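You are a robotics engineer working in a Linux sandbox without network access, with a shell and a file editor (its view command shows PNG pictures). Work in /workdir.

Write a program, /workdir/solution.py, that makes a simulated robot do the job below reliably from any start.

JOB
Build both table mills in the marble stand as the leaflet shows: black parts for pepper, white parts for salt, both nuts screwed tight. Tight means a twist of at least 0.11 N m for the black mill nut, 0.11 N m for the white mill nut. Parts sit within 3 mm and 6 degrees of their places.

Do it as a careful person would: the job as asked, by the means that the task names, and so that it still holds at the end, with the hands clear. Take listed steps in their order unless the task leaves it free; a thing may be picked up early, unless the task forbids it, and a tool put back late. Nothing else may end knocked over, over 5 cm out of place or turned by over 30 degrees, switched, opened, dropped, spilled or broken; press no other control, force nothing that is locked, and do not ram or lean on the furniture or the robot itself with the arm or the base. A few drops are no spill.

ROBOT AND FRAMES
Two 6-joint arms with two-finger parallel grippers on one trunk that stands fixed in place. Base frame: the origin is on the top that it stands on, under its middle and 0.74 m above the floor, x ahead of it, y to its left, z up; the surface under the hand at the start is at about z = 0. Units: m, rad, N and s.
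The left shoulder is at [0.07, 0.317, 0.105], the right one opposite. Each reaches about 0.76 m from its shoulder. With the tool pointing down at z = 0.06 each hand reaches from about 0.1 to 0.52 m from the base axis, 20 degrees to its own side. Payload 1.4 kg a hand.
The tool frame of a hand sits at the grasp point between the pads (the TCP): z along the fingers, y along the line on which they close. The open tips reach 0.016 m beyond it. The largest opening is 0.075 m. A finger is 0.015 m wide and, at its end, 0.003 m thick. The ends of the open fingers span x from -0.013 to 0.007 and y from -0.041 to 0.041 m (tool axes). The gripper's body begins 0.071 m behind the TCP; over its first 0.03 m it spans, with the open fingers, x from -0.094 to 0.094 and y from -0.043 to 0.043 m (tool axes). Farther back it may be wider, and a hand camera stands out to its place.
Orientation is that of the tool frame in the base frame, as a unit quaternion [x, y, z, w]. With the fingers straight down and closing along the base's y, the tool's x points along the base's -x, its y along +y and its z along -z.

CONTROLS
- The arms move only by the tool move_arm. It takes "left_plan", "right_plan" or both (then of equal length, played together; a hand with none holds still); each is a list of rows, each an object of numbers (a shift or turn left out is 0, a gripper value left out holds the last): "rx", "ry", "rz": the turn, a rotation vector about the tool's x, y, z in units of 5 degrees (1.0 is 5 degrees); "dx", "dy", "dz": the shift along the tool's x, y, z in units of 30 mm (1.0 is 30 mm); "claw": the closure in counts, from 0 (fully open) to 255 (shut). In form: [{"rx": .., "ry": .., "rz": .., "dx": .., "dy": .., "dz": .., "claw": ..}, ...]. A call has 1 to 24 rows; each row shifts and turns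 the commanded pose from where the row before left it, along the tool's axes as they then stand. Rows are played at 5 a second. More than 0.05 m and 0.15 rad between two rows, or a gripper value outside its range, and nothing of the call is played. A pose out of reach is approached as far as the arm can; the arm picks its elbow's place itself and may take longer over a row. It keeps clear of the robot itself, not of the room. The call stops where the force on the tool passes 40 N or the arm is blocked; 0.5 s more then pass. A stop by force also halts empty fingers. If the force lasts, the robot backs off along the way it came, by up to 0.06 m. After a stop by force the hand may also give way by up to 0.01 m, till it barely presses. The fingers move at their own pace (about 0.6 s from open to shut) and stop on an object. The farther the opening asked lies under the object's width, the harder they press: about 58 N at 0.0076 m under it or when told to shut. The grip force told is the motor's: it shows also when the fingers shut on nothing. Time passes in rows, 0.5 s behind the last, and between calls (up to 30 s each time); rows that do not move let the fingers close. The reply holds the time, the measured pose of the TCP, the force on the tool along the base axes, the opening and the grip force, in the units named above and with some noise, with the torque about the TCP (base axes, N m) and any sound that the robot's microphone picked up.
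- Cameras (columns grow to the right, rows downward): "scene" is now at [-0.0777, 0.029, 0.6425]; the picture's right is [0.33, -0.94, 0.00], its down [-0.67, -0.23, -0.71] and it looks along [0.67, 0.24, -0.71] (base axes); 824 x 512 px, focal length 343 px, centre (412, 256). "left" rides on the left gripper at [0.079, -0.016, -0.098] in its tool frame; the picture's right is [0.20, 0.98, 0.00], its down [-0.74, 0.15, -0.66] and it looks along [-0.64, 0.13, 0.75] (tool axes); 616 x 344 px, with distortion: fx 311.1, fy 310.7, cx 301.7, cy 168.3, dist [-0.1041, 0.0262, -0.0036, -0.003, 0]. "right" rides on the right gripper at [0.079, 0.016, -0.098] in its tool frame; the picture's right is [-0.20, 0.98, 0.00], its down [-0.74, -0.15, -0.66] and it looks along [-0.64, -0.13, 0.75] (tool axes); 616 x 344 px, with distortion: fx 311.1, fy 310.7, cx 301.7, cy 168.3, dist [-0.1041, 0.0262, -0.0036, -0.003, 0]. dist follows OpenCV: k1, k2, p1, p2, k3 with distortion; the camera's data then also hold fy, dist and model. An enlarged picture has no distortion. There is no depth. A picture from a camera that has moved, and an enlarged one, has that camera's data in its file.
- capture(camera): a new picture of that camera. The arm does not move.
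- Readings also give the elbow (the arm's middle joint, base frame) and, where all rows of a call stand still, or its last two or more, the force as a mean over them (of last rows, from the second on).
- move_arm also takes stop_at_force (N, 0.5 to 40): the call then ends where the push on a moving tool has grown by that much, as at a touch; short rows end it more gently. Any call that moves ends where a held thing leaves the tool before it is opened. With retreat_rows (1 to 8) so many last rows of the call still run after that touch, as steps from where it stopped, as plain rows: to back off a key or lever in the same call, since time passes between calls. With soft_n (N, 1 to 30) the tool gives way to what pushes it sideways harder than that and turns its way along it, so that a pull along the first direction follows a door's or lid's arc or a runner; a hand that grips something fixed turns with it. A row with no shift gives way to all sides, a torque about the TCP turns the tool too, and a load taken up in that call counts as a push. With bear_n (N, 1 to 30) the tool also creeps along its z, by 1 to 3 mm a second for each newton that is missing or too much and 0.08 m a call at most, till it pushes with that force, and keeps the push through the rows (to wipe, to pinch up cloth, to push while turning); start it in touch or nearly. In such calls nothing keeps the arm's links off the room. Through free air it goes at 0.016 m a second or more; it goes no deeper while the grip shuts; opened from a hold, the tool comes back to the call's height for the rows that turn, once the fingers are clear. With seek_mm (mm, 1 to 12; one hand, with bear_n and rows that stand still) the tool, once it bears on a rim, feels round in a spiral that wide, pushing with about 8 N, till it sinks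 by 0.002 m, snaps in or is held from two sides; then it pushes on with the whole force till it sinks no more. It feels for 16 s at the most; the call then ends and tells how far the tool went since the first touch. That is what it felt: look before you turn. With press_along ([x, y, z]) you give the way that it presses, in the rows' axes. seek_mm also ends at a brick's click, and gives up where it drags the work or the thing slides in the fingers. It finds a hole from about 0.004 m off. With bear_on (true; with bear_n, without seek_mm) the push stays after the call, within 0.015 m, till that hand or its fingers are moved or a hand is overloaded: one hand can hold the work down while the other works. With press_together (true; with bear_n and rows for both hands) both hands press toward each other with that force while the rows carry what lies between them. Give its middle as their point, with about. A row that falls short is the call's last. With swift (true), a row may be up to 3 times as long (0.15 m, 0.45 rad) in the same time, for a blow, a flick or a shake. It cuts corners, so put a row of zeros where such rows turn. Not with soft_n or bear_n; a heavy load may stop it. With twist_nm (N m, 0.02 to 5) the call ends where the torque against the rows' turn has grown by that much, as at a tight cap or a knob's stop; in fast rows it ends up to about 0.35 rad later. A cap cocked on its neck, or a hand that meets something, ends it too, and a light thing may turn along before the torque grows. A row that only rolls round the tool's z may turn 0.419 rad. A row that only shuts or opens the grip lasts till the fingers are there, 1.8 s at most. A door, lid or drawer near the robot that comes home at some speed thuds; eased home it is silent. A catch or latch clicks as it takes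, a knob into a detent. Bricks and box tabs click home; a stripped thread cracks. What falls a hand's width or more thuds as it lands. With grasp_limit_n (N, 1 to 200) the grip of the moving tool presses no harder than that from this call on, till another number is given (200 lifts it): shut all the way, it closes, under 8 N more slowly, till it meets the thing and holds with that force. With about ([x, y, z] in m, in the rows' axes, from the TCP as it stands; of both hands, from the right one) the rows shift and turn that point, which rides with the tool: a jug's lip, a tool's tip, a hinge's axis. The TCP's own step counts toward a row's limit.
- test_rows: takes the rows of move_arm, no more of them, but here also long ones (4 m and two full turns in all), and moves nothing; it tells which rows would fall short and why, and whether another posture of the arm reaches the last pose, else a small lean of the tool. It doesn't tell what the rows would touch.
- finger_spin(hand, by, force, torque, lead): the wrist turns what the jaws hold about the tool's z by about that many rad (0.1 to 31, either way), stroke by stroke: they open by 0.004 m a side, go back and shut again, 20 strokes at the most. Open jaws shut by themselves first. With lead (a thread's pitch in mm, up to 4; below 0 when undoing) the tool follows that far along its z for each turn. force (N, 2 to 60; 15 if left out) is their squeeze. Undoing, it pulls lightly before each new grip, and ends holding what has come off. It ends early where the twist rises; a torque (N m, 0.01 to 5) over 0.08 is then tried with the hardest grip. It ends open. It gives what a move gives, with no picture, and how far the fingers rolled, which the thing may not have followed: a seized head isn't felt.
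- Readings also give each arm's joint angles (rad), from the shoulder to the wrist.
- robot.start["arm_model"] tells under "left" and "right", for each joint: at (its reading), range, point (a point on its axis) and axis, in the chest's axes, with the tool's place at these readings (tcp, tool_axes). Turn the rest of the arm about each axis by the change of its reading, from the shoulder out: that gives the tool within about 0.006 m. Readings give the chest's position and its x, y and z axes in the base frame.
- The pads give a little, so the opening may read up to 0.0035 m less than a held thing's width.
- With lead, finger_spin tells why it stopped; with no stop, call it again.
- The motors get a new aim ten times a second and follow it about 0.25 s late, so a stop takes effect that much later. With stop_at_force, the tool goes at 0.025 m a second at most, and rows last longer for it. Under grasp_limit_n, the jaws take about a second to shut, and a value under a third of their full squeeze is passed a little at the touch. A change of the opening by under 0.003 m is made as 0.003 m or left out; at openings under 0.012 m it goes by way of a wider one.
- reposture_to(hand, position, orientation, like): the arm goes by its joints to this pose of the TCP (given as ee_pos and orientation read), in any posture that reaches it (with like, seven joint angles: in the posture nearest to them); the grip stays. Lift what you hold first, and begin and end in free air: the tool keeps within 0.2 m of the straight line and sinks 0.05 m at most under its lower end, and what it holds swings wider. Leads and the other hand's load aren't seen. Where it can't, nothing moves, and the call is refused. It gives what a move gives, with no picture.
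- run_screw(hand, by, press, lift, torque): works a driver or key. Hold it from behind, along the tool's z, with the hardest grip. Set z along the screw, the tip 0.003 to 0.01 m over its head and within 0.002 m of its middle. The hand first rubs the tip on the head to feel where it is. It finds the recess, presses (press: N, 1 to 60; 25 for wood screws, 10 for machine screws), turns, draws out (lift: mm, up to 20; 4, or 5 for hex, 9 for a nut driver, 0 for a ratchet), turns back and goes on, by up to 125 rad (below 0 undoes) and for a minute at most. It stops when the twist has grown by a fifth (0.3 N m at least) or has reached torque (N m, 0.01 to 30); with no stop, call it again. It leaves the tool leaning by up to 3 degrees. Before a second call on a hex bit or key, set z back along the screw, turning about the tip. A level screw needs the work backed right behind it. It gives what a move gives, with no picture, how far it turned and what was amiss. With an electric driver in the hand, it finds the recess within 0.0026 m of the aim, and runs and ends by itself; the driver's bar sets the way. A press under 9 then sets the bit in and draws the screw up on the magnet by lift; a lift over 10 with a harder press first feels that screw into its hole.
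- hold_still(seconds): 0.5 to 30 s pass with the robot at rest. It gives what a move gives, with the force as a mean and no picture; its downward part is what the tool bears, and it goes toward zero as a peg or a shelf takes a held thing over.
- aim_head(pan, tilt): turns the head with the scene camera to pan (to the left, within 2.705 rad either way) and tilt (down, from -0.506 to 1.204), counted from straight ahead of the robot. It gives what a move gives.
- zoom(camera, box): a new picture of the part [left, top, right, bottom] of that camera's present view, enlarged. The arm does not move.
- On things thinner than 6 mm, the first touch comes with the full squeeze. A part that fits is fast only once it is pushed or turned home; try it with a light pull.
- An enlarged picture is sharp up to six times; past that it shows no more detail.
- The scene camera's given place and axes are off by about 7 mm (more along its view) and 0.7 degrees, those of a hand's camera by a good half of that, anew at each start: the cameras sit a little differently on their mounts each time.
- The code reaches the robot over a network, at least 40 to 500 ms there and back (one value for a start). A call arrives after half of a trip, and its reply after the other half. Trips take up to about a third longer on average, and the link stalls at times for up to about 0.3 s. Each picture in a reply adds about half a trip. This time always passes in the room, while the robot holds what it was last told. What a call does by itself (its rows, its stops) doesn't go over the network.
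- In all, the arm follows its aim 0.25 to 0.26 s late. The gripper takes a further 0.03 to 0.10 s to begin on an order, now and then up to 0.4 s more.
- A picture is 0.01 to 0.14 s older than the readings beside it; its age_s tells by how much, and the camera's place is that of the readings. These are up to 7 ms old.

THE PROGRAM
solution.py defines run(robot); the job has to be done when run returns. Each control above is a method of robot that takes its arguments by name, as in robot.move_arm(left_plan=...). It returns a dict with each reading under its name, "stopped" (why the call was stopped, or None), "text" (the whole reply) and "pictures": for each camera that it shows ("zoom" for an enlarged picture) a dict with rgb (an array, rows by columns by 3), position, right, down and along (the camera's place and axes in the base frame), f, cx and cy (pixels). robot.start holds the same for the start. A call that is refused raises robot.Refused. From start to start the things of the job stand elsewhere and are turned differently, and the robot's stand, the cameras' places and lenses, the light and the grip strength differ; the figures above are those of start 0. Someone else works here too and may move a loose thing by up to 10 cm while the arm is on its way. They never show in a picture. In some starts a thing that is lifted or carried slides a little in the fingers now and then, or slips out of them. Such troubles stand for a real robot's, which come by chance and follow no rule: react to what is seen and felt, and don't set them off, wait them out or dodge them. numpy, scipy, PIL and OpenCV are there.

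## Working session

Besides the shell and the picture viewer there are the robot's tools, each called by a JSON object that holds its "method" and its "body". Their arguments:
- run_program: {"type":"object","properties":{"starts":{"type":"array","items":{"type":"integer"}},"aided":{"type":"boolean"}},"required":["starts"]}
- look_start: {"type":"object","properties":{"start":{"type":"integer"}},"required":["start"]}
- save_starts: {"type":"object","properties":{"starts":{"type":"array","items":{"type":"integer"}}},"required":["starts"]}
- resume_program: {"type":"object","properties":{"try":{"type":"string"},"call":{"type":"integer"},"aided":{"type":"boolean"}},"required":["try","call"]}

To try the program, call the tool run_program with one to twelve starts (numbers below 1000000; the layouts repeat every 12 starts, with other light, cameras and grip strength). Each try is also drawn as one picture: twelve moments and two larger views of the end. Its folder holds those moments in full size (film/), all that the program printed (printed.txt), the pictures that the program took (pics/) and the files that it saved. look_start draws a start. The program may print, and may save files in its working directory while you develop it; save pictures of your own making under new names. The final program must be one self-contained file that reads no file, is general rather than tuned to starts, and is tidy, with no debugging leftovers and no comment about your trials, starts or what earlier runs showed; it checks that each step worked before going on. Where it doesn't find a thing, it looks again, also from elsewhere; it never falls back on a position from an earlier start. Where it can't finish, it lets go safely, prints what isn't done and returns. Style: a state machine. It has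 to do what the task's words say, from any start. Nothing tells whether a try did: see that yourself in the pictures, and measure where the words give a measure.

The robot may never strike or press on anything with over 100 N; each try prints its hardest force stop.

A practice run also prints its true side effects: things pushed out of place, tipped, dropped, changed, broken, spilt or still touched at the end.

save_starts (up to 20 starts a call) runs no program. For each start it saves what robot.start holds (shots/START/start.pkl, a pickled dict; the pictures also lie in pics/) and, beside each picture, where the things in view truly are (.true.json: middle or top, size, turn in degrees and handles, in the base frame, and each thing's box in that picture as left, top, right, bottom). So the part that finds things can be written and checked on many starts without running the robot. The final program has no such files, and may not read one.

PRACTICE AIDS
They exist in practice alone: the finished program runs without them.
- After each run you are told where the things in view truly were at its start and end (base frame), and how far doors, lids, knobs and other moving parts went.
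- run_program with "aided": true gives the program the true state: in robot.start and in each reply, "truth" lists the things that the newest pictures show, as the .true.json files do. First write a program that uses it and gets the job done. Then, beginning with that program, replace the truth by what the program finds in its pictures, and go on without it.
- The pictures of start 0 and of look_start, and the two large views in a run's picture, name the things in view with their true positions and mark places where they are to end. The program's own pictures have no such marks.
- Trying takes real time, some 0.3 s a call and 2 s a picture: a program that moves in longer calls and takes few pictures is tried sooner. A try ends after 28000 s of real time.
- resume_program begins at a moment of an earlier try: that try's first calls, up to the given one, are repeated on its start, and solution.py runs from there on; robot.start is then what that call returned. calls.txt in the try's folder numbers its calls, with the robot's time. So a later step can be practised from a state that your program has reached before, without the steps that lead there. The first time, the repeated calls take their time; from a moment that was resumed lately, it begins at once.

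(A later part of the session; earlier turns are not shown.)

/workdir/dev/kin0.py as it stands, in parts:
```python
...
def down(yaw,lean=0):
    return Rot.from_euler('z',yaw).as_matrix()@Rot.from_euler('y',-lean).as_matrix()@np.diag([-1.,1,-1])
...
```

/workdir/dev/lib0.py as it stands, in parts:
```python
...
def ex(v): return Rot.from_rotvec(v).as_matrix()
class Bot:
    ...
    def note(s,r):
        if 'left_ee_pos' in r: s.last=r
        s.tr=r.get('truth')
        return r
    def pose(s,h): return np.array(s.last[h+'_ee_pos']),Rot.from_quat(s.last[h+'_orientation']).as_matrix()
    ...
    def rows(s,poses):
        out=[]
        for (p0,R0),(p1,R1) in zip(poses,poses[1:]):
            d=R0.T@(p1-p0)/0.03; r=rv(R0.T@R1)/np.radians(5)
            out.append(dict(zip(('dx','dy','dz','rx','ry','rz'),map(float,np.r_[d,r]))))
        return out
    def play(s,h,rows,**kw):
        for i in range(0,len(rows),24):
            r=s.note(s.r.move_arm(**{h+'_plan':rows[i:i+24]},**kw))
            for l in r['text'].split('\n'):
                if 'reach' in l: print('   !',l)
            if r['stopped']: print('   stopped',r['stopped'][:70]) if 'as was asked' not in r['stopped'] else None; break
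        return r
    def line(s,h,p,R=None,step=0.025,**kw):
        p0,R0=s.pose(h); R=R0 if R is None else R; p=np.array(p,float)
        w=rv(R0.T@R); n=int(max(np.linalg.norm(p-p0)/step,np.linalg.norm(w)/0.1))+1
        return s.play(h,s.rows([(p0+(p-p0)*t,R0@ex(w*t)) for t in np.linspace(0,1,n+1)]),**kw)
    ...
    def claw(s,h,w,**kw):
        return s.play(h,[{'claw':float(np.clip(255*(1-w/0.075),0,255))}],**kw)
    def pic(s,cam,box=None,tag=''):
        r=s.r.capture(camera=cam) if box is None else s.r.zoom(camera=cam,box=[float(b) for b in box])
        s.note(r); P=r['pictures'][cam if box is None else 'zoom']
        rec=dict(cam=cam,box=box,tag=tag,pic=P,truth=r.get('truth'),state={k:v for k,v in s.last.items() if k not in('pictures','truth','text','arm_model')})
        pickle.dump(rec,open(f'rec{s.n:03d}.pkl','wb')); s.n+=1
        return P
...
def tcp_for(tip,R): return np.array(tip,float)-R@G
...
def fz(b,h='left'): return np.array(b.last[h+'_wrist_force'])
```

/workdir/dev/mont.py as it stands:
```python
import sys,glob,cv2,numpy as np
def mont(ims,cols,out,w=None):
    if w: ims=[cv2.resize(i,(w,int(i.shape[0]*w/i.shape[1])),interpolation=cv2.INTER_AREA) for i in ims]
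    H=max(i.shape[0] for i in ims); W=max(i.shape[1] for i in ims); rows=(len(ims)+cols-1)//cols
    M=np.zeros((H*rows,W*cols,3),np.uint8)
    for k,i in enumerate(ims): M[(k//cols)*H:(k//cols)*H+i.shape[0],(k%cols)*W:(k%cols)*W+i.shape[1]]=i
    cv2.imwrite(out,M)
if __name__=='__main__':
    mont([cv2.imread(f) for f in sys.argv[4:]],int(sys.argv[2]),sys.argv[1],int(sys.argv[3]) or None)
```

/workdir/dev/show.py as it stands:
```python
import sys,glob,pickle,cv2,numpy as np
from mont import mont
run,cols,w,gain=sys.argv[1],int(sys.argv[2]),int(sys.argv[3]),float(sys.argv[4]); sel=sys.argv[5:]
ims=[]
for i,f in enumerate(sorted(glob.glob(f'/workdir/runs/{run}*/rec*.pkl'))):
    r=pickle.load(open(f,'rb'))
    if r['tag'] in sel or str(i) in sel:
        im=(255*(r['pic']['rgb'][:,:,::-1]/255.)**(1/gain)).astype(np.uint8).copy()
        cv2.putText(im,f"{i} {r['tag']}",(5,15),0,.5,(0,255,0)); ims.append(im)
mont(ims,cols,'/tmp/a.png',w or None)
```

{"method": "resume_program", "body": {"try": "007_start0", "call": 188, "aided": true}}

```text
start 0: the program ran to its end; ended at 220 s after 73 calls; force stops 0; side effects: tm salt nut is still touched; picture: runs/009_start0/film.png
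truly, at the start (base frame, m): marble mill stand middle [0.369, 0.289, 0.013], turned -86.0 degrees; peppercorn jar middle [0.52, -0.117, 0.074], turned 154.0 degrees; mill spring middle [0.138, 0.457, 0.008], turned 65.0 degrees; black grinding ring middle [0.351, 0.465, 0.012], turned -31.0 degrees; black grinding cone middle [0.281, 0.469, 0.01], turned 119.0 degrees; steel mill crown middle [0.451, 0.103, 0.025], turned 59.0 degrees; rock salt jar middle [0.335, 0.073, 0.074], turned -123.0 degrees; white grinding ring middle [0.574, 0.466, 0.012], turned 4.0 degrees; white grinding cone middle [0.421, 0.439, 0.01], turned -165.0 degrees; steel mill crown middle [0.47, 0.013, 0.025], turned 148.0 degrees; black mill nut middle [0.473, 0.509, 0.009], turned -36.0 degrees; white mill nut middle [0.479, 0.214, 0.009], turned -27.0 degrees; red crossbar middle [0.4, -0.3, 0.021], turned 0.0 degrees; bar rest middle [0.4, -0.255, 0.007], turned 0.0 degrees; funnel bridge middle [0.4, -0.215, 0.018], turned 0.0 degrees; black thumb nut middle [0.465, -0.43, 0.009], turned -180.0 degrees
truly, at the end (base frame, m): marble mill stand middle [0.369, 0.289, 0.013], turned -86.0 degrees; peppercorn jar middle [0.52, -0.117, 0.074], turned 154.0 degrees; mill spring middle [0.138, 0.457, 0.008], turned 65.0 degrees; black grinding ring middle [0.351, 0.465, 0.012], turned -31.0 degrees; black grinding cone middle [0.281, 0.469, 0.01], turned 119.0 degrees; steel mill crown middle [0.38, 0.233, 0.127], turned 87.0 degrees; rock salt jar middle [0.38, 0.234, 0.086], turned -82.0 degrees; steel mill crown middle [0.47, 0.013, 0.025], turned 148.0 degrees; black mill nut middle [0.473, 0.509, 0.009], turned -36.0 degrees; white mill nut middle [0.38, 0.234, 0.172], turned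 -78.0 degrees; mill parts board middle [0.245, 0.335, 0.01], turned -90.0 degrees; leaflet middle [0.629, 0.204, 0.133], turned -92.0 degrees; funnel bridge middle [0.4, -0.215, 0.018], turned 0.0 degrees; bar rest middle [0.4, -0.255, 0.007], turned 0.0 degrees; red crossbar middle [0.4, -0.3, 0.021], turned 0.0 degrees
1 -0.7 [ 1.9 -1.6  1. ] [ 2.2 -1.8 -5. ] [-1.3  0.1 -0.3] [0.382, 0.233, 0.141]
2 -0.7 [ 1.5  0.  -0.4] [  1.5  -0.5 -19. ] [-1.  -0.3  7.6] [0.383, 0.235, 0.127]
3 -0.7 [ 3.4 -0.3  1.1] [ 3.  -0.6 -5.5] [ 0.6  0.5 -0.8] [0.383, 0.235, 0.141]
0 -0.7 [-1.2 -0.9 -0.7] [ -0.7  -1.8 -19.5] [0.3 0.5 7.1] [0.381, 0.235, 0.127]
1 0.5 [0.9 0.1 0.7] [ -0.2   0.8 -19.4] [ 0.2 -0.5  7.5] [0.381, 0.235, 0.127]
1 -2 [ 0.5 -2.3  0. ] [-0.3 -1.6 -7.2] [-1.1 -0.3  0.4] [0.381, 0.234, 0.139]
1.3 -0.7 [ 1.5 -0.2  0.6] [  0.9  -0.2 -14.8] [-1.8  0.1 -1.8] [0.382, 0.235, 0.132]
{'name': 'rock salt jar', 'centre': [0.381, 0.235, 0.086], 'size': [0.056, 0.056, 0.148], 'yaw': -83.0, 'tilt': 0, 'foot_top_z': [0.012, 0.16]} {'name': 'steel mill crown', 'centre': [0.381, 0.235, 0.127], 'size': [0.054, 0.054, 0.05], 'yaw': 85.0, 'tilt': 0, 'foot_top_z': [0.102, 0.152]}
   unreachable [0.42, 0.15, 0.21] 0.05627798268611556
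   unreachable [0.4744 0.1942 0.1643] 0.008779453550678256
   unreachable [0.42, 0.15, 0.21] 0.05627798268611546
  err [-0.002   0.002  -0.0125] 2
  err [0.002  0.001  0.0015] 1
  err [ 0.      0.001  -0.0005] 2
```

```bash
cd /workdir/dev; python3 show.py 009 3 500 1.5 side "crown end" "nut gripped" "nut over"; tail -1 ../runs/009_start0/calls.txt
```

```text
261 220.1 s zoom
```

View /tmp/a.png

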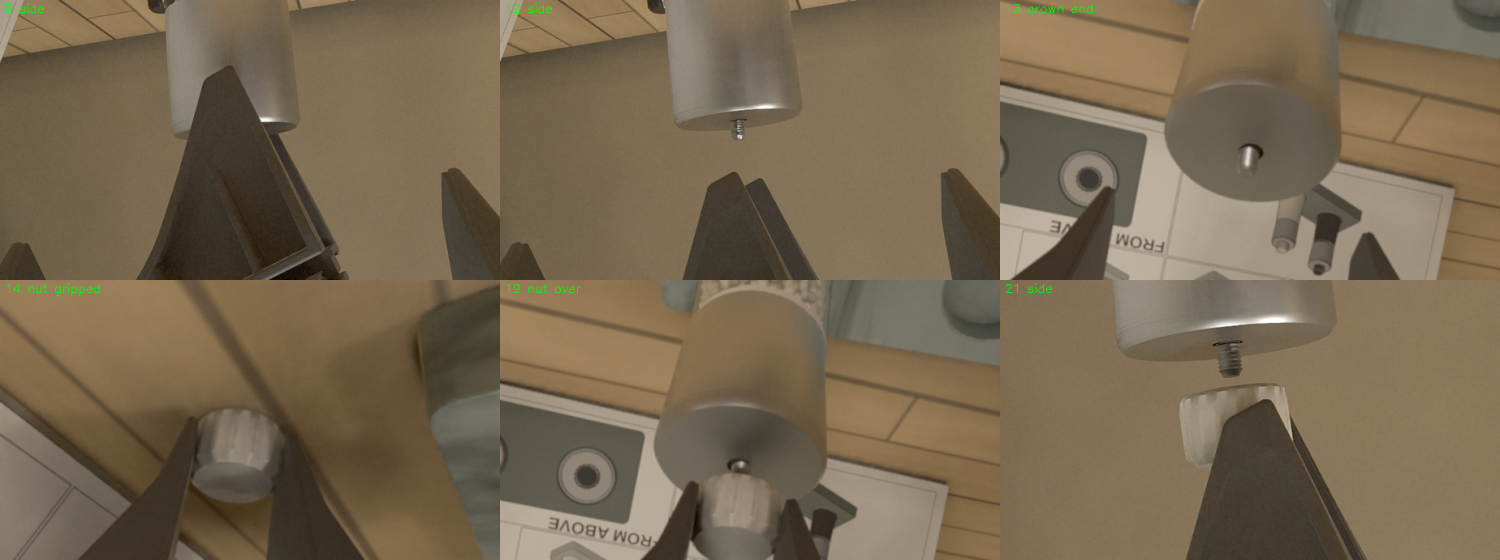

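```bash
cd /workdir
cat > solution.py <<'E'
import sys; sys.path.insert(0,'/workdir/dev')
from lib0 import *
h='left'
def st(b,tag):
    b.pic('right',[230,20,380,110],tag)
    L={o['name']:o for o in b.tr if abs(o['centre'][0]-.381)<.02 and abs(o['centre'][1]-.235)<.02}
    print(tag,b.pose(h)[0],fz(b),b.last['left_wrist_torque'],b.last['left_gripper_width'],[(n[-5:],o['centre'],o['yaw'],o['tilt']) for n,o in L.items()])
    return L
def turn(b,c,a,dz=0,**kw):
    p0,R0=b.pose(h); n=int(abs(a)/.1)+1
    P=[(c+ex([0,0,a*t])@(p0-c)+[0,0,dz*t],ex([0,0,a*t])@R0) for t in np.linspace(0,1,n+1)]
    r=b.play(h,b.rows(P),**kw)
    extra=[k for k in r if k not in b.keys]
    if extra: print('   ',{k:r[k] for k in extra},r['stopped'])
def run(robot):
    b=Bot(robot); b.note(robot.hold_still(seconds=.5)); R=down(0,.35); b.keys=set(b.last)
    L=st(b,'s'); c=np.array(L['rock salt jar']['centre'])
    turn(b,c,0.7)
    for i in range(2):
        L=st(b,'s'); e=c-L['white mill nut']['centre']; e[2]=0; b.line(h,b.pose(h)[0]+e)
    b.line(h,b.pose(h)[0]-[0,0,.012],step=.0015,stop_at_force=8); st(b,'touch')
    b.line(h,b.pose(h)[0]-[0,0,.002]); st(b,'press')
    for k in range(14):
        turn(b,c,-1.4,-0.0003,twist_nm=0.25); L=st(b,f'turned{k}')
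        b.claw(h,.036); 
        if k<2: st(b,'open')
        yaw=np.arctan2(*b.pose(h)[1][:2,2][::-1]); R=down(.7,.35)
        turn(b,c,0.7-yaw)
        n=L['white mill nut']['centre']; b.line(h,tcp_for([c[0],c[1]+.001,n[2]-.001],R),R)
        b.claw(h,0,grasp_limit_n=30)
E
```

```text
(no output)
```

{"method": "resume_program", "body": {"try": "009_start0", "call": 261, "aided": true}}

```text
start 0: the program ran to its end; ended at 370 s after 97 calls; force stops 0; side effects: tm salt nut is still touched; picture: runs/010_start0/film.png
truly, at the start (base frame, m): marble mill stand middle [0.369, 0.289, 0.013], turned -86.0 degrees; peppercorn jar middle [0.52, -0.117, 0.074], turned 154.0 degrees; mill spring middle [0.138, 0.457, 0.008], turned 65.0 degrees; black grinding ring middle [0.351, 0.465, 0.012], turned -31.0 degrees; black grinding cone middle [0.281, 0.469, 0.01], turned 119.0 degrees; steel mill crown middle [0.451, 0.103, 0.025], turned 59.0 degrees; rock salt jar middle [0.335, 0.073, 0.074], turned -123.0 degrees; white grinding ring middle [0.574, 0.466, 0.012], turned 4.0 degrees; white grinding cone middle [0.421, 0.439, 0.01], turned -165.0 degrees; steel mill crown middle [0.47, 0.013, 0.025], turned 148.0 degrees; black mill nut middle [0.473, 0.509, 0.009], turned -36.0 degrees; white mill nut middle [0.479, 0.214, 0.009], turned -27.0 degrees; red crossbar middle [0.4, -0.3, 0.021], turned 0.0 degrees; bar rest middle [0.4, -0.255, 0.007], turned 0.0 degrees; funnel bridge middle [0.4, -0.215, 0.018], turned 0.0 degrees; black thumb nut middle [0.465, -0.43, 0.009], turned -180.0 degrees
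truly, at the end (base frame, m): marble mill stand middle [0.369, 0.289, 0.013], turned -86.0 degrees; peppercorn jar middle [0.52, -0.117, 0.074], turned 154.0 degrees; mill spring middle [0.138, 0.457, 0.008], turned 65.0 degrees; black grinding ring middle [0.351, 0.465, 0.012], turned -31.0 degrees; black grinding cone middle [0.281, 0.469, 0.01], turned 119.0 degrees; steel mill crown middle [0.382, 0.234, 0.127], turned 52.0 degrees; rock salt jar middle [0.382, 0.234, 0.086], turned -125.0 degrees; white grinding ring middle [0.382, 0.234, 0.12], turned -65.0 degrees; white grinding cone middle [0.382, 0.234, 0.134], turned 142.0 degrees; steel mill crown middle [0.47, 0.013, 0.025], turned 148.0 degrees; black mill nut middle [0.473, 0.509, 0.009], turned -36.0 degrees; white mill nut middle [0.382, 0.234, 0.164], turned -72.0 degrees; mill parts board middle [0.245, 0.335, 0.01], turned -90.0 degrees; leaflet middle [0.629, 0.204, 0.133], turned -92.0 degrees; funnel bridge middle [0.4, -0.215, 0.018], turned 0.0 degrees; bar rest middle [0.4, -0.255, 0.007], turned 0.0 degrees
 0.127], 56.0, 1), ('t jar', [0.38, 0.233, 0.086], -122.0, 1), (' ring', [0.38, 0.232, 0.12], -61.0, 1), (' cone', [0.38, 0.233, 0.134], 145.0, 1), ('l nut', [0.379, 0.232, 0.165], -34.0, 1)]
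    {"left joints allow a turn about the tool's z of": [3.142, -1.047]} None
    {"left joints allow a turn about the tool's z of": [1.571, -2.618]} None
turned9 [0.372  0.239  0.1779] [1.6 0.2 0.8] [0.0, 0.08, 0.03] 0.0245 [('crown', [0.38, 0.231, 0.128], 54.0, 1), ('t jar', [0.38, 0.232, 0.087], -123.0, 1), (' ring', [0.38, 0.231, 0.121], -63.0, 1), (' cone', [0.38, 0.232, 0.135], 143.0, 1), ('l nut', [0.379, 0.231, 0.165], -113.0, 1)]
    {"left joints allow a turn about the tool's z of": [3.142, -1.047]} None
    {"left joints allow a turn about the tool's z of": [1.571, -2.618]} None
turned10 [0.3728 0.2405 0.1778] [-0.8 -0.6  0. ] [-0.02, 0.07, 0.03] 0.0248 [('crown', [0.381, 0.232, 0.127], 54.0, 1), ('t jar', [0.381, 0.232, 0.086], -124.0, 1), (' ring', [0.381, 0.231, 0.12], -63.0, 1), (' cone', [0.381, 0.232, 0.134], 143.0, 1), ('l nut', [0.38, 0.231, 0.165], 167.0, 1)]
    {"left joints allow a turn about the tool's z of": [3.142, -1.047]} None
    {"left joints allow a turn about the tool's z of": [1.571, -2.618]} None
turned11 [0.3727 0.2409 0.1778] [ 0.3 -0.6 -0.6] [-0.01, 0.03, 0.04] 0.0248 [('crown', [0.381, 0.232, 0.127], 53.0, 1), ('t jar', [0.38, 0.233, 0.086], -124.0, 1), (' ring', [0.381, 0.232, 0.12], -64.0, 1), (' cone', [0.381, 0.232, 0.134], 142.0, 1), ('l nut', [0.379, 0.232, 0.164], 87.0, 1)]
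    {"left joints allow a turn about the tool's z of": [3.142, -1.047]} None
    {"left joints allow a turn about the tool's z of": [1.571, -2.618]} None
turned12 [0.3719 0.2402 0.1766] [-1.8 -0.5  0. ] [-0.02, 0.06, 0.03] 0.0246 [('crown', [0.38, 0.232, 0.128], 53.0, 1), ('t jar', [0.38, 0.232, 0.087], -124.0, 1), (' ring', [0.38, 0.231, 0.121], -64.0, 1), (' cone', [0.38, 0.232, 0.135], 142.0, 1), ('l nut', [0.379, 0.231, 0.164], 8.0, 1)]
    {"left joints allow a turn about the tool's z of": [3.142, -1.047]} None
    {"left joints allow a turn about the tool's z of": [1.571, -2.618]} None
turned13 [0.3723 0.2394 0.1766] [-2.5  0.   0.2] [-0.06, 0.03, 0.04] 0.0251 [('crown', [0.38, 0.232, 0.128], 52.0, 1), ('t jar', [0.38, 0.232, 0.087], -125.0, 1), (' ring', [0.38, 0.231, 0.121], -65.0, 1), (' cone', [0.38, 0.232, 0.135], 142.0, 1), ('l nut', [0.379, 0.231, 0.164], -72.0, 1)]
    {"left joints allow a turn about the tool's z of": [3.142, -1.047]} None
```

```bash
cd /workdir/dev; head -c 2500 ../runs/010_start0/printed.txt
```

```text
s [0.3723 0.2372 0.1821] [ 0.6 -1.3  0.4] [0.0, 0.01, -0.03] 0.0248 [('crown', [0.38, 0.233, 0.127], 87.0, 0), ('t jar', [0.38, 0.234, 0.086], -82.0, 0), (' ring', [0.381, 0.234, 0.12], -21.0, 0), (' cone', [0.38, 0.234, 0.134], 179.0, 0), ('l nut', [0.38, 0.234, 0.172], -78.0, 2)]
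    {"left joints allow a turn about the tool's z of": [3.142, -1.047]} None
s [0.3728 0.2308 0.1825] [-1.1  0.9 -0.3] [-0.01, 0.0, -0.01] 0.0248 [('crown', [0.38, 0.233, 0.127], 87.0, 0), ('t jar', [0.38, 0.234, 0.086], -82.0, 0), (' ring', [0.381, 0.234, 0.12], -21.0, 0), (' cone', [0.38, 0.234, 0.134], 179.0, 0), ('l nut', [0.379, 0.235, 0.172], -38.0, 1)]
s [0.374  0.2303 0.1828] [-0.9  1.1 -1.8] [0.01, -0.02, 0.01] 0.0248 [('crown', [0.38, 0.233, 0.127], 87.0, 0), ('t jar', [0.38, 0.234, 0.086], -82.0, 0), (' ring', [0.381, 0.234, 0.12], -21.0, 0), (' cone', [0.38, 0.234, 0.134], 179.0, 0), ('l nut', [0.38, 0.235, 0.172], -38.0, 1)]
touch [0.3723 0.2288 0.1787] [-0.8  0.2  0. ] [-0.02, 0.0, 0.02] 0.0248 [('crown', [0.38, 0.233, 0.127], 87.0, 0), ('t jar', [0.38, 0.234, 0.086], -82.0, 0), (' ring', [0.381, 0.234, 0.12], -21.0, 0), (' cone', [0.38, 0.234, 0.134], 179.0, 0), ('l nut', [0.378, 0.233, 0.168], -38.0, 1)]
press [0.3724 0.2289 0.1784] [-0.3 -1.1  5.8] [-0.01, 0.0, 0.0] 0.0248 [('crown', [0.38, 0.233, 0.127], 87.0, 0), ('t jar', [0.38, 0.234, 0.086], -82.0, 0), (' ring', [0.381, 0.234, 0.12], -21.0, 0), (' cone', [0.38, 0.234, 0.134], 179.0, 0), ('l nut', [0.378, 0.233, 0.168], -38.0, 1)]
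    {"left joints allow a turn about the tool's z of": [1.571, -2.793]} None
turned0 [0.3728 0.2407 0.1757] [-1.7 -0.1  2.7] [-0.12, 0.15, 0.07] 0.0246 [('crown', [0.379, 0.232, 0.127], 95.0, 1), ('t jar', [0.379, 0.233, 0.086], -81.0, 1), (' ring', [0.379, 0.232, 0.12], -21.0, 1), (' cone', [0.379, 0.232, 0.134], 179.0, 1), ('l nut', [0.379, 0.232, 0.167], -116.0, 1)]
open [0.3746 0.2415 0.176 ] [-0.6  0.  -0.6] [-0.01, -0.02, 0.0] 0.0356 [('crown', [0.381, 0.233, 0.127], 96.0, 0), ('t jar', [0.38, 0.233, 0.086], -81.0, 0), (' ring', [0.38, 0.233, 0.12], -21.0, 0), (' cone', [0.381, 0.234, 0.134], 180.0, 0), ('l nut', [0.38, 0.233, 0.166], -116.0, 0)]
    {"left joints allow a turn about the tool's z of": [3.142, -1.047]} None
    {"left joints allow a turn about the tool's z of": [1.571, -2.618]} None
turned1 [0.3728 0.2396 0.1796] [-2.3  0.   0.5] [-0.06, 0.09, 0.03] 0.0248 [('crown', [0.38, 0.232, 0.127], 95.0, 1), ('t jar', [0.38, 0.232, 0.086], -82.0, 1), (' ring', [0.38, 0.2
```

```bash
cd /workdir; grep turned runs/010_start0/printed.txt | sed -E "s/\('crown.*\('t jar'/jar/; s/\(' ring.*\('l nut'/nut/" | cut -c1-170; tail -1 runs/010_start0/calls.txt; cat > solution.py <<'E'
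import sys; sys.path.insert(0,'/workdir/dev')
from lib0 import *
h='left'
def st(b,tag):
    b.pic('right',[230,20,380,110],tag)
    L={o['name']:o for o in b.tr if abs(o['centre'][0]-.381)<.02 and abs(o['centre'][1]-.235)<.02}
    print(tag,b.pose(h)[0][2],fz(b),b.last['left_wrist_torque'],[(n[-3:],o['centre'][2],o['yaw'],o['tilt']) for n,o in L.items() if 'grind' not in n])
    return L
def turn(b,c,a,dz=0,**kw):
    p0,R0=b.pose(h); n=int(abs(a)/.1)+1
    P=[(c+ex([0,0,a*t])@(p0-c)+[0,0,dz*t],ex([0,0,a*t])@R0) for t in np.linspace(0,1,n+1)]
    r=b.play(h,b.rows(P),**kw)
    extra=[k for k in r if k not in b.keys and 'allow' not in k]
    if extra or r['stopped']: print('   ',{k:r[k] for k in extra},r['stopped'])
def run(robot):
    b=Bot(robot); b.note(robot.hold_still(seconds=.5)); R=down(0,.35); b.keys=set(b.last)
    L=st(b,'s'); c=np.array(L['rock salt jar']['centre'])
    for k in range(18):
        turn(b,c,-1.4,-0.0003,twist_nm=0.25); L=st(b,f'turned{k}')
        b.claw(h,.036); 
        yaw=np.arctan2(*b.pose(h)[1][:2,2][::-1]); R=down(.7,.35)
        turn(b,c,0.7-yaw)
        n=L['white mill nut']['centre']; b.line(h,tcp_for([c[0]-.001,c[1]+.001,n[2]-.001],R),R)
        b.claw(h,0,grasp_limit_n=30)
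    print(L['white mill nut'])
E
```

```text
turned0 [0.3728 0.2407 0.1757] [-1.7 -0.1  2.7] [-0.12, 0.15, 0.07] 0.0246 [jar, [0.379, 0.233, 0.086], -81.0, 1), nut, [0.379, 0.232, 0.167], -116.0, 1)]
turned1 [0.3728 0.2396 0.1796] [-2.3  0.   0.5] [-0.06, 0.09, 0.03] 0.0248 [jar, [0.38, 0.232, 0.086], -82.0, 1), nut, [0.379, 0.231, 0.166], 164.0, 1)]
turned2 [0.3715 0.2393 0.1785] [-1.4  0.  -0.1] [-0.07, 0.1, 0.01] 0.0251 [jar, [0.379, 0.232, 0.087], -83.0, 1), nut, [0.377, 0.231, 0.166], 85.0, 2)]
turned3 [0.3735 0.2404 0.1784] [ 0.4 -1.2  1.3] [-0.05, 0.11, 0.04] 0.0246 [jar, [0.381, 0.233, 0.087], -87.0, 1), nut, [0.38, 0.231, 0.166], 5.0, 1)]
turned4 [0.374  0.2396 0.178 ] [-0.3  0.   2.1] [-0.08, 0.08, 0.0] 0.025 [jar, [0.381, 0.232, 0.086], -88.0, 1), nut, [0.381, 0.231, 0.166], -74.0, 1)]
turned5 [0.3718 0.2401 0.1779] [-0.1 -0.1 -0.4] [-0.05, 0.04, 0.01] 0.025 [jar, [0.38, 0.233, 0.087], -89.0, 1), nut, [0.379, 0.231, 0.166], -154.0, 1)]
turned6 [0.3737 0.2396 0.1787] [-1.9 -0.5  1. ] [0.01, 0.08, 0.03] 0.0245 [jar, [0.381, 0.232, 0.087], -90.0, 1), nut, [0.381, 0.231, 0.165], 127.0, 1)]
turned7 [0.3715 0.2408 0.1774] [-2.3  0.6  0. ] [-0.02, 0.01, 0.03] 0.0251 [jar, [0.38, 0.233, 0.087], -96.0, 1), nut, [0.379, 0.232, 0.165], 46.0, 1)]
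turned8 [0.3715 0.2422 0.1765] [-1.  -0.4  0.3] [0.03, 0.01, 0.01] 0.0248 [jar, [0.38, 0.233, 0.086], -122.0, 1), nut, [0.379, 0.232, 0.165], -34.0, 1)]
turned9 [0.372  0.239  0.1779] [1.6 0.2 0.8] [0.0, 0.08, 0.03] 0.0245 [jar, [0.38, 0.232, 0.087], -123.0, 1), nut, [0.379, 0.231, 0.165], -113.0, 1)]
turned10 [0.3728 0.2405 0.1778] [-0.8 -0.6  0. ] [-0.02, 0.07, 0.03] 0.0248 [jar, [0.381, 0.232, 0.086], -124.0, 1), nut, [0.38, 0.231, 0.165], 167.0, 1)]
turned11 [0.3727 0.2409 0.1778] [ 0.3 -0.6 -0.6] [-0.01, 0.03, 0.04] 0.0248 [jar, [0.38, 0.233, 0.086], -124.0, 1), nut, [0.379, 0.232, 0.164], 87.0, 1)]
turned12 [0.3719 0.2402 0.1766] [-1.8 -0.5  0. ] [-0.02, 0.06, 0.03] 0.0246 [jar, [0.38, 0.232, 0.087], -124.0, 1), nut, [0.379, 0.231, 0.164], 8.0, 1)]
turned13 [0.3723 0.2394 0.1766] [-2.5  0.   0.2] [-0.06, 0.03, 0.04] 0.0251 [jar, [0.38, 0.232, 0.087], -125.0, 1), nut, [0.379, 0.231, 0.164], -72.0, 1)]
358 369.7 s move_arm
```

{"method": "resume_program", "body": {"try": "010_start0", "call": 358, "aided": true}}

```text
start 0: the program ran to its end; ended at 556 s after 110 calls; force stops 0; side effects: tm salt nut is still touched; picture: runs/011_start0/film.png
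truly, at the start (base frame, m): marble mill stand middle [0.369, 0.289, 0.013], turned -86.0 degrees; peppercorn jar middle [0.52, -0.117, 0.074], turned 154.0 degrees; mill spring middle [0.138, 0.457, 0.008], turned 65.0 degrees; black grinding ring middle [0.351, 0.465, 0.012], turned -31.0 degrees; black grinding cone middle [0.281, 0.469, 0.01], turned 119.0 degrees; steel mill crown middle [0.451, 0.103, 0.025], turned 59.0 degrees; rock salt jar middle [0.335, 0.073, 0.074], turned -123.0 degrees; white grinding ring middle [0.574, 0.466, 0.012], turned 4.0 degrees; white grinding cone middle [0.421, 0.439, 0.01], turned -165.0 degrees; steel mill crown middle [0.47, 0.013, 0.025], turned 148.0 degrees; black mill nut middle [0.473, 0.509, 0.009], turned -36.0 degrees; white mill nut middle [0.479, 0.214, 0.009], turned -27.0 degrees; red crossbar middle [0.4, -0.3, 0.021], turned 0.0 degrees; bar rest middle [0.4, -0.255, 0.007], turned 0.0 degrees; funnel bridge middle [0.4, -0.215, 0.018], turned 0.0 degrees; black thumb nut middle [0.465, -0.43, 0.009], turned -180.0 degrees
truly, at the end (base frame, m): marble mill stand middle [0.369, 0.289, 0.013], turned -86.0 degrees; peppercorn jar middle [0.52, -0.117, 0.074], turned 154.0 degrees; mill spring middle [0.138, 0.457, 0.008], turned 65.0 degrees; black grinding ring middle [0.351, 0.465, 0.012], turned -31.0 degrees; black grinding cone middle [0.281, 0.469, 0.01], turned 119.0 degrees; steel mill crown middle [0.382, 0.236, 0.127], turned 85.0 degrees; rock salt jar middle [0.382, 0.236, 0.086], turned -92.0 degrees; steel mill crown middle [0.47, 0.013, 0.025], turned 148.0 degrees; black mill nut middle [0.473, 0.509, 0.009], turned -36.0 degrees; white mill nut middle [0.382, 0.235, 0.161], turned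 -55.0 degrees; mill parts board middle [0.245, 0.335, 0.01], turned -90.0 degrees; leaflet middle [0.629, 0.204, 0.133], turned -92.0 degrees; funnel bridge middle [0.4, -0.215, 0.018], turned 0.0 degrees; bar rest middle [0.4, -0.255, 0.007], turned 0.0 degrees; red crossbar middle [0.4, -0.3, 0.021], turned 0.0 degrees
 0)]
turned0 0.176 [-1.6  0.1  0.9] [-0.02, 0.09, 0.04] [('own', 0.127, 47.0, 1), ('jar', 0.086, -130.0, 1), ('nut', 0.164, -151.0, 1)]
turned1 0.1766 [-0.2  0.4 -0.1] [-0.07, 0.16, 0.07] [('own', 0.128, 45.0, 1), ('jar', 0.087, -132.0, 1), ('nut', 0.164, 129.0, 1)]
turned2 0.1759 [-2.1 -0.2  0.4] [0.0, 0.08, 0.02] [('own', 0.127, 44.0, 1), ('jar', 0.086, -133.0, 1), ('nut', 0.163, 50.0, 1)]
turned3 0.1752 [-1.2  0.2 -0.3] [-0.07, 0.06, 0.01] [('own', 0.127, 44.0, 1), ('jar', 0.086, -133.0, 1), ('nut', 0.163, -30.0, 1)]
turned4 0.1754 [-2.   0.3  0.1] [-0.07, 0.14, 0.03] [('own', 0.128, 42.0, 1), ('jar', 0.086, -136.0, 1), ('nut', 0.163, -109.0, 1)]
turned5 0.1746 [-1.6  0.  -0.7] [0.0, 0.09, 0.01] [('own', 0.128, 41.0, 1), ('jar', 0.087, -136.0, 1), ('nut', 0.163, 171.0, 1)]
turned6 0.1749 [-0.4 -1.  -0.3] [-0.01, 0.02, 0.03] [('own', 0.127, 40.0, 1), ('jar', 0.086, -137.0, 1), ('nut', 0.162, 91.0, 1)]
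turned7 0.174 [-2.   0.2  0.2] [-0.1, 0.13, 0.01] [('own', 0.128, 39.0, 1), ('jar', 0.087, -139.0, 1), ('nut', 0.162, 11.0, 1)]
turned8 0.1738 [-2.2 -0.1 -0.4] [-0.03, 0.07, 0.04] [('own', 0.128, 38.0, 2), ('jar', 0.087, -139.0, 2), ('nut', 0.162, -68.0, 2)]
turned9 0.1743 [-2.1  0.  -0.3] [0.0, 0.08, 0.04] [('own', 0.127, 38.0, 1), ('jar', 0.086, -140.0, 1), ('nut', 0.162, -148.0, 1)]
turned10 0.1753 [ 0.  -0.7  2.8] [-0.09, 0.08, 0.03] [('own', 0.128, 37.0, 1), ('jar', 0.087, -140.0, 1), ('nut', 0.162, 132.0, 1)]
turned11 0.1744 [-2.1  0.3  0.9] [-0.08, 0.03, 0.03] [('own', 0.127, 32.0, 0), ('jar', 0.086, -145.0, 0), ('nut', 0.161, 53.0, 0)]
turned12 0.1738 [-0.6 -0.1 -0.3] [-0.07, 0.08, -0.01] [('own', 0.127, 31.0, 1), ('jar', 0.086, -146.0, 1), ('nut', 0.161, -27.0, 1)]
turned13 0.1731 [-0.7  0.8  1.9] [-0.09, 0.05, 0.2] [('own', 0.128, 30.0, 1), ('jar', 0.087, -147.0, 1), ('nut', 0.161, -106.0, 1)]
turned14 0.1732 [ 0.2 -0.2  0.5] [-0.01, 0.02, 0.06] [('own', 0.127, -48.0, 1), ('jar', 0.086, 135.0, 1), ('nut', 0.161, 175.0, 1)]
turned15 0.1728 [-1.  -0.5  0.2] [-0.13, 0.09, 0.1] [('own', 0.127, -125.0, 1), ('jar', 0.086, 58.0, 1), ('nut', 0.161, 97.0, 1)]
turned16 0.1735 [-1.5  0.3 -0.2] [0.02, 0.09, 0.1] [('own', 0.127, 158.0, 1), ('jar', 0.086, -19.0, 1), ('nut', 0.161, 18.0, 1)]
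turned17 0.1735 [-0.4 -0.2  0.6] [0.06, -0.02, 0.1] [('own', 0.127, 85.0, 1), ('jar', 0.086, -92.0, 1), ('nut', 0.161, -56.0, 1)]
{'name': 'white mill nut', 'centre': [0.383, 0.234, 0.161], 'size': [0.026, 0.026, 0.017], 'yaw': -56.0, 'tilt': 1, 'foot_top_z': [0.152, 0.17]}
```

```bash
cd /workdir
tail -1 runs/011_start0/calls.txt; cat > solution.py <<'E'
import sys; sys.path.insert(0,'/workdir/dev')
from lib0 import *
h='left'
def st(b,tag):
    m=b.last.get('left_mean force')
    b.pic('right',[230,20,380,110],tag)
    L={o['name']:o for o in b.tr if abs(o['centre'][0]-.381)<.02 and abs(o['centre'][1]-.235)<.02}
    print(tag,b.pose(h)[0][2],m or fz(b),b.last['left_wrist_torque'],[(n[-3:],o['centre'][2],o['yaw'],o['tilt']) for n,o in L.items() if 'grind' not in n and 'crown' not in n], 'rel',(L['white mill nut']['yaw']-L['rock salt jar']['yaw'])%360)
    return L
def turn(b,c,a,dz=0,step=.1,**kw):
    p0,R0=b.pose(h); n=int(abs(a)/step)+1
    P=[(c+ex([0,0,a*t])@(p0-c)+[0,0,dz*t],ex([0,0,a*t])@R0) for t in np.linspace(0,1,n+1)]
    r=b.play(h,b.rows(P),**kw)
    extra=[k for k in r if k not in b.keys and 'allow' not in k]
    if extra or r['stopped']: print('   ',{k:r[k] for k in extra},r['stopped'])
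def run(robot):
    b=Bot(robot); b.note(robot.hold_still(seconds=.5)); R=down(0,.35); b.keys=set(b.last)
    L=st(b,'s'); c=np.array(L['rock salt jar']['centre'])
    for dz,tw in ((.002,.15),(.004,.15),(.006,.15),(.006,.25),(.009,.35),(.012,.5),(.013,.8)):
        b.line(h,b.pose(h)[0]-[0,0,dz],step=.001); b.note(robot.hold_still(seconds=.5)); st(b,f'press {dz}')
        turn(b,c,-.8,step=.04,twist_nm=tw); L=st(b,f'turned {tw}')
        b.line(h,b.pose(h)[0]+[0,0,dz])
        b.claw(h,.036); L=st(b,'open')
        yaw=np.arctan2(*b.pose(h)[1][:2,2][::-1]); R=down(.5,.35)
        turn(b,c,0.5-yaw)
        n=L['white mill nut']['centre']; b.line(h,tcp_for([c[0]-.001,c[1]+.001,n[2]+.001],R),R)
        b.claw(h,0,grasp_limit_n=45)
    b.claw(h,.04); b.line(h,b.pose(h)[0]+[0,0,.02])
E
```

```text
468 555.8 s move_arm
```

{"method": "resume_program", "body": {"try": "011_start0", "call": 468, "aided": true}}

```text
start 0: the program ran to its end; ended at 647 s after 81 calls; force stops 0; side effects: none; picture: runs/012_start0/film.png
truly, at the start (base frame, m): marble mill stand middle [0.369, 0.289, 0.013], turned -86.0 degrees; peppercorn jar middle [0.52, -0.117, 0.074], turned 154.0 degrees; mill spring middle [0.138, 0.457, 0.008], turned 65.0 degrees; black grinding ring middle [0.351, 0.465, 0.012], turned -31.0 degrees; black grinding cone middle [0.281, 0.469, 0.01], turned 119.0 degrees; steel mill crown middle [0.451, 0.103, 0.025], turned 59.0 degrees; rock salt jar middle [0.335, 0.073, 0.074], turned -123.0 degrees; white grinding ring middle [0.574, 0.466, 0.012], turned 4.0 degrees; white grinding cone middle [0.421, 0.439, 0.01], turned -165.0 degrees; steel mill crown middle [0.47, 0.013, 0.025], turned 148.0 degrees; black mill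 nut middle [0.473, 0.509, 0.009], turned -36.0 degrees; white mill nut middle [0.479, 0.214, 0.009], turned -27.0 degrees; red crossbar middle [0.4, -0.3, 0.021], turned 0.0 degrees; bar rest middle [0.4, -0.255, 0.007], turned 0.0 degrees; funnel bridge middle [0.4, -0.215, 0.018], turned 0.0 degrees; black thumb nut middle [0.465, -0.43, 0.009], turned -180.0 degrees
truly, at the end (base frame, m): marble mill stand middle [0.369, 0.289, 0.013], turned -86.0 degrees; peppercorn jar middle [0.52, -0.117, 0.074], turned 154.0 degrees; mill spring middle [0.138, 0.457, 0.008], turned 65.0 degrees; black grinding ring middle [0.351, 0.465, 0.012], turned -31.0 degrees; black grinding cone middle [0.281, 0.469, 0.01], turned 119.0 degrees; steel mill crown middle [0.38, 0.236, 0.127], turned 55.0 degrees; rock salt jar middle [0.379, 0.236, 0.086], turned -122.0 degrees; steel mill crown middle [0.47, 0.013, 0.025], turned 148.0 degrees; black mill nut middle [0.473, 0.509, 0.009], turned -36.0 degrees; white mill nut middle [0.379, 0.236, 0.16], turned -103.0 degrees; mill parts board middle [0.245, 0.335, 0.01], turned -90.0 degrees; leaflet middle [0.629, 0.204, 0.133], turned -92.0 degrees; funnel bridge middle [0.4, -0.215, 0.018], turned 0.0 degrees; bar rest middle [0.4, -0.255, 0.007], turned 0.0 degrees; red crossbar middle [0.4, -0.3, 0.021], turned 0.0 degrees

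    {'stopped in row 3 (left hand)': 'the torque grew by the amount asked; the commanded pose is now the measured one'} stopped in row 3 (left hand): the torque grew by the amount asked; the commanded pose is now the measured one
turned 0.15 0.1756 [-1.4 -0.6  0.6] [0.07, 0.02, 0.01] [('jar', 0.086, -94.0, 0), ('nut', 0.161, -59.0, 0)] rel 35.0
open 0.178 [-0.07, -0.11, -0.47] [0.0, 0.05, -0.03] [('jar', 0.086, -94.0, 0), ('nut', 0.161, -59.0, 0)] rel 35.0
press 0.006 0.1752 [-0.84, -0.86, 12.36] [0.25, 0.09, 0.01] [('jar', 0.086, -94.0, 0), ('nut', 0.161, -59.0, 0)] rel 35.0
   stopped stopped in row 3 (left hand): the torque grew by the amount asked; the
    {'stopped in row 3 (left hand)': 'the torque grew by the amount asked; the commanded pose is now the measured one'} stopped in row 3 (left hand): the torque grew by the amount asked; the commanded pose is now the measured one
turned 0.25 0.1756 [-0.6 -0.1  1.5] [-0.02, 0.01, 0.01] [('jar', 0.086, -95.0, 0), ('nut', 0.161, -61.0, 0)] rel 34.0
open 0.1783 [0.0, -0.21, -0.73] [0.01, 0.0, 0.01] [('jar', 0.086, -95.0, 0), ('nut', 0.16, -61.0, 0)] rel 34.0
press 0.009 0.1734 [-1.84, -0.88, 16.95] [0.27, 0.1, 0.06] [('jar', 0.086, -95.0, 0), ('nut', 0.161, -61.0, 0)] rel 34.0
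   stopped stopped in row 6 (left hand): the torque grew by the amount asked; the
    {'stopped in row 6 (left hand)': 'the torque grew by the amount asked; the commanded pose is now the measured one'} stopped in row 6 (left hand): the torque grew by the amount asked; the commanded pose is now the measured one
turned 0.35 0.1744 [-1.1 -0.6  1.5] [0.09, -0.03, -0.02] [('jar', 0.086, -97.0, 0), ('nut', 0.161, -70.0, 0)] rel 27.0
open 0.1826 [-0.67, 0.13, -1.05] [0.0, -0.01, 0.02] [('jar', 0.086, -97.0, 0), ('nut', 0.16, -70.0, 0)] rel 27.0
press 0.012 0.1719 [-3.04, -0.85, 21.33] [0.28, 0.0, 0.05] [('jar', 0.086, -98.0, 0), ('nut', 0.161, -70.0, 0)] rel 28.0
turned 0.5 0.1723 [-3.7 -0.5 15.5] [-0.11, -0.06, 0.41] [('jar', 0.088, -106.0, 4), ('nut', 0.162, -85.0, 4)] rel 21.0
open 0.175 [-0.13, 0.0, -1.4] [-0.02, -0.04, 0.0] [('jar', 0.086, -109.0, 0), ('nut', 0.16, -88.0, 0)] rel 21.0
press 0.013 0.1716 [-2.82, -1.06, 22.15] [0.34, 0.13, 0.06] [('jar', 0.086, -109.0, 0), ('nut', 0.161, -88.0, 0)] rel 21.0
turned 0.8 0.172 [-1.  -0.1 14.1] [0.05, -0.14, 0.36] [('jar', 0.088, -122.0, 6), ('nut', 0.162, -103.0, 6)] rel 19.0
open 0.1752 [-1.07, 0.03, -1.97] [0.02, -0.01, -0.02] [('jar', 0.086, -122.0, 0), ('nut', 0.16, -103.0, 0)] rel 19.0
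```

```bash
cd /workdir; head -12 runs/012_start0/printed.txt | cut -c1-330
```

```text
s 0.1738 [-0.15, -0.07, 0.01] [-0.04, -0.04, -0.04] [('jar', 0.086, -92.0, 0), ('nut', 0.161, -55.0, 0)] rel 37.0
press 0.002 0.1734 [0.37, -0.48, 5.72] [-0.03, -0.07, 0.01] [('jar', 0.086, -92.0, 0), ('nut', 0.161, -55.0, 0)] rel 37.0
   stopped stopped in row 3 (left hand): the torque grew by the amount asked; the
    {'stopped in row 3 (left hand)': 'the torque grew by the amount asked; the commanded pose is now the measured one'} stopped in row 3 (left hand): the torque grew by the amount asked; the commanded pose is now the measured one
turned 0.15 0.1737 [-0.8  0.6  0.1] [0.03, -0.02, -0.06] [('jar', 0.086, -94.0, 0), ('nut', 0.161, -57.0, 0)] rel 37.0
open 0.1747 [-1.17, 0.37, -1.8] [0.03, 0.0, 0.02] [('jar', 0.086, -94.0, 0), ('nut', 0.161, -57.0, 0)] rel 37.0
press 0.004 0.1758 [-0.2, 0.44, 7.1] [-0.05, -0.08, 0.01] [('jar', 0.086, -93.0, 0), ('nut', 0.161, -57.0, 0)] rel 36.0
   stopped stopped in row 3 (left hand): the torque grew by the amount asked; the
    {'stopped in row 3 (left hand)': 'the torque grew by the amount asked; the commanded pose is now the measured one'} stopped in row 3 (left hand): the torque grew by the amount asked; the commanded pose is now the measured one
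turned 0.15 0.1761 [-0.8 -0.7  1.6] [0.06, 0.01, -0.04] [('jar', 0.086, -95.0, 0), ('nut', 0.161, -58.0, 0)] rel 37.0
open 0.1775 [0.18, 0.16, -1.02] [-0.01, 0.01, -0.01] [('jar', 0.086, -95.0, 0), ('nut', 0.161, -58.0, 0)] rel 37.0
press 0.006 0.1751 [0.01, -0.77, 10.43] [0.24, 0.12, 0.01] [('jar', 0.086, -95.0, 0), ('nut', 0.161, -58.0, 0)] rel 37.0
```

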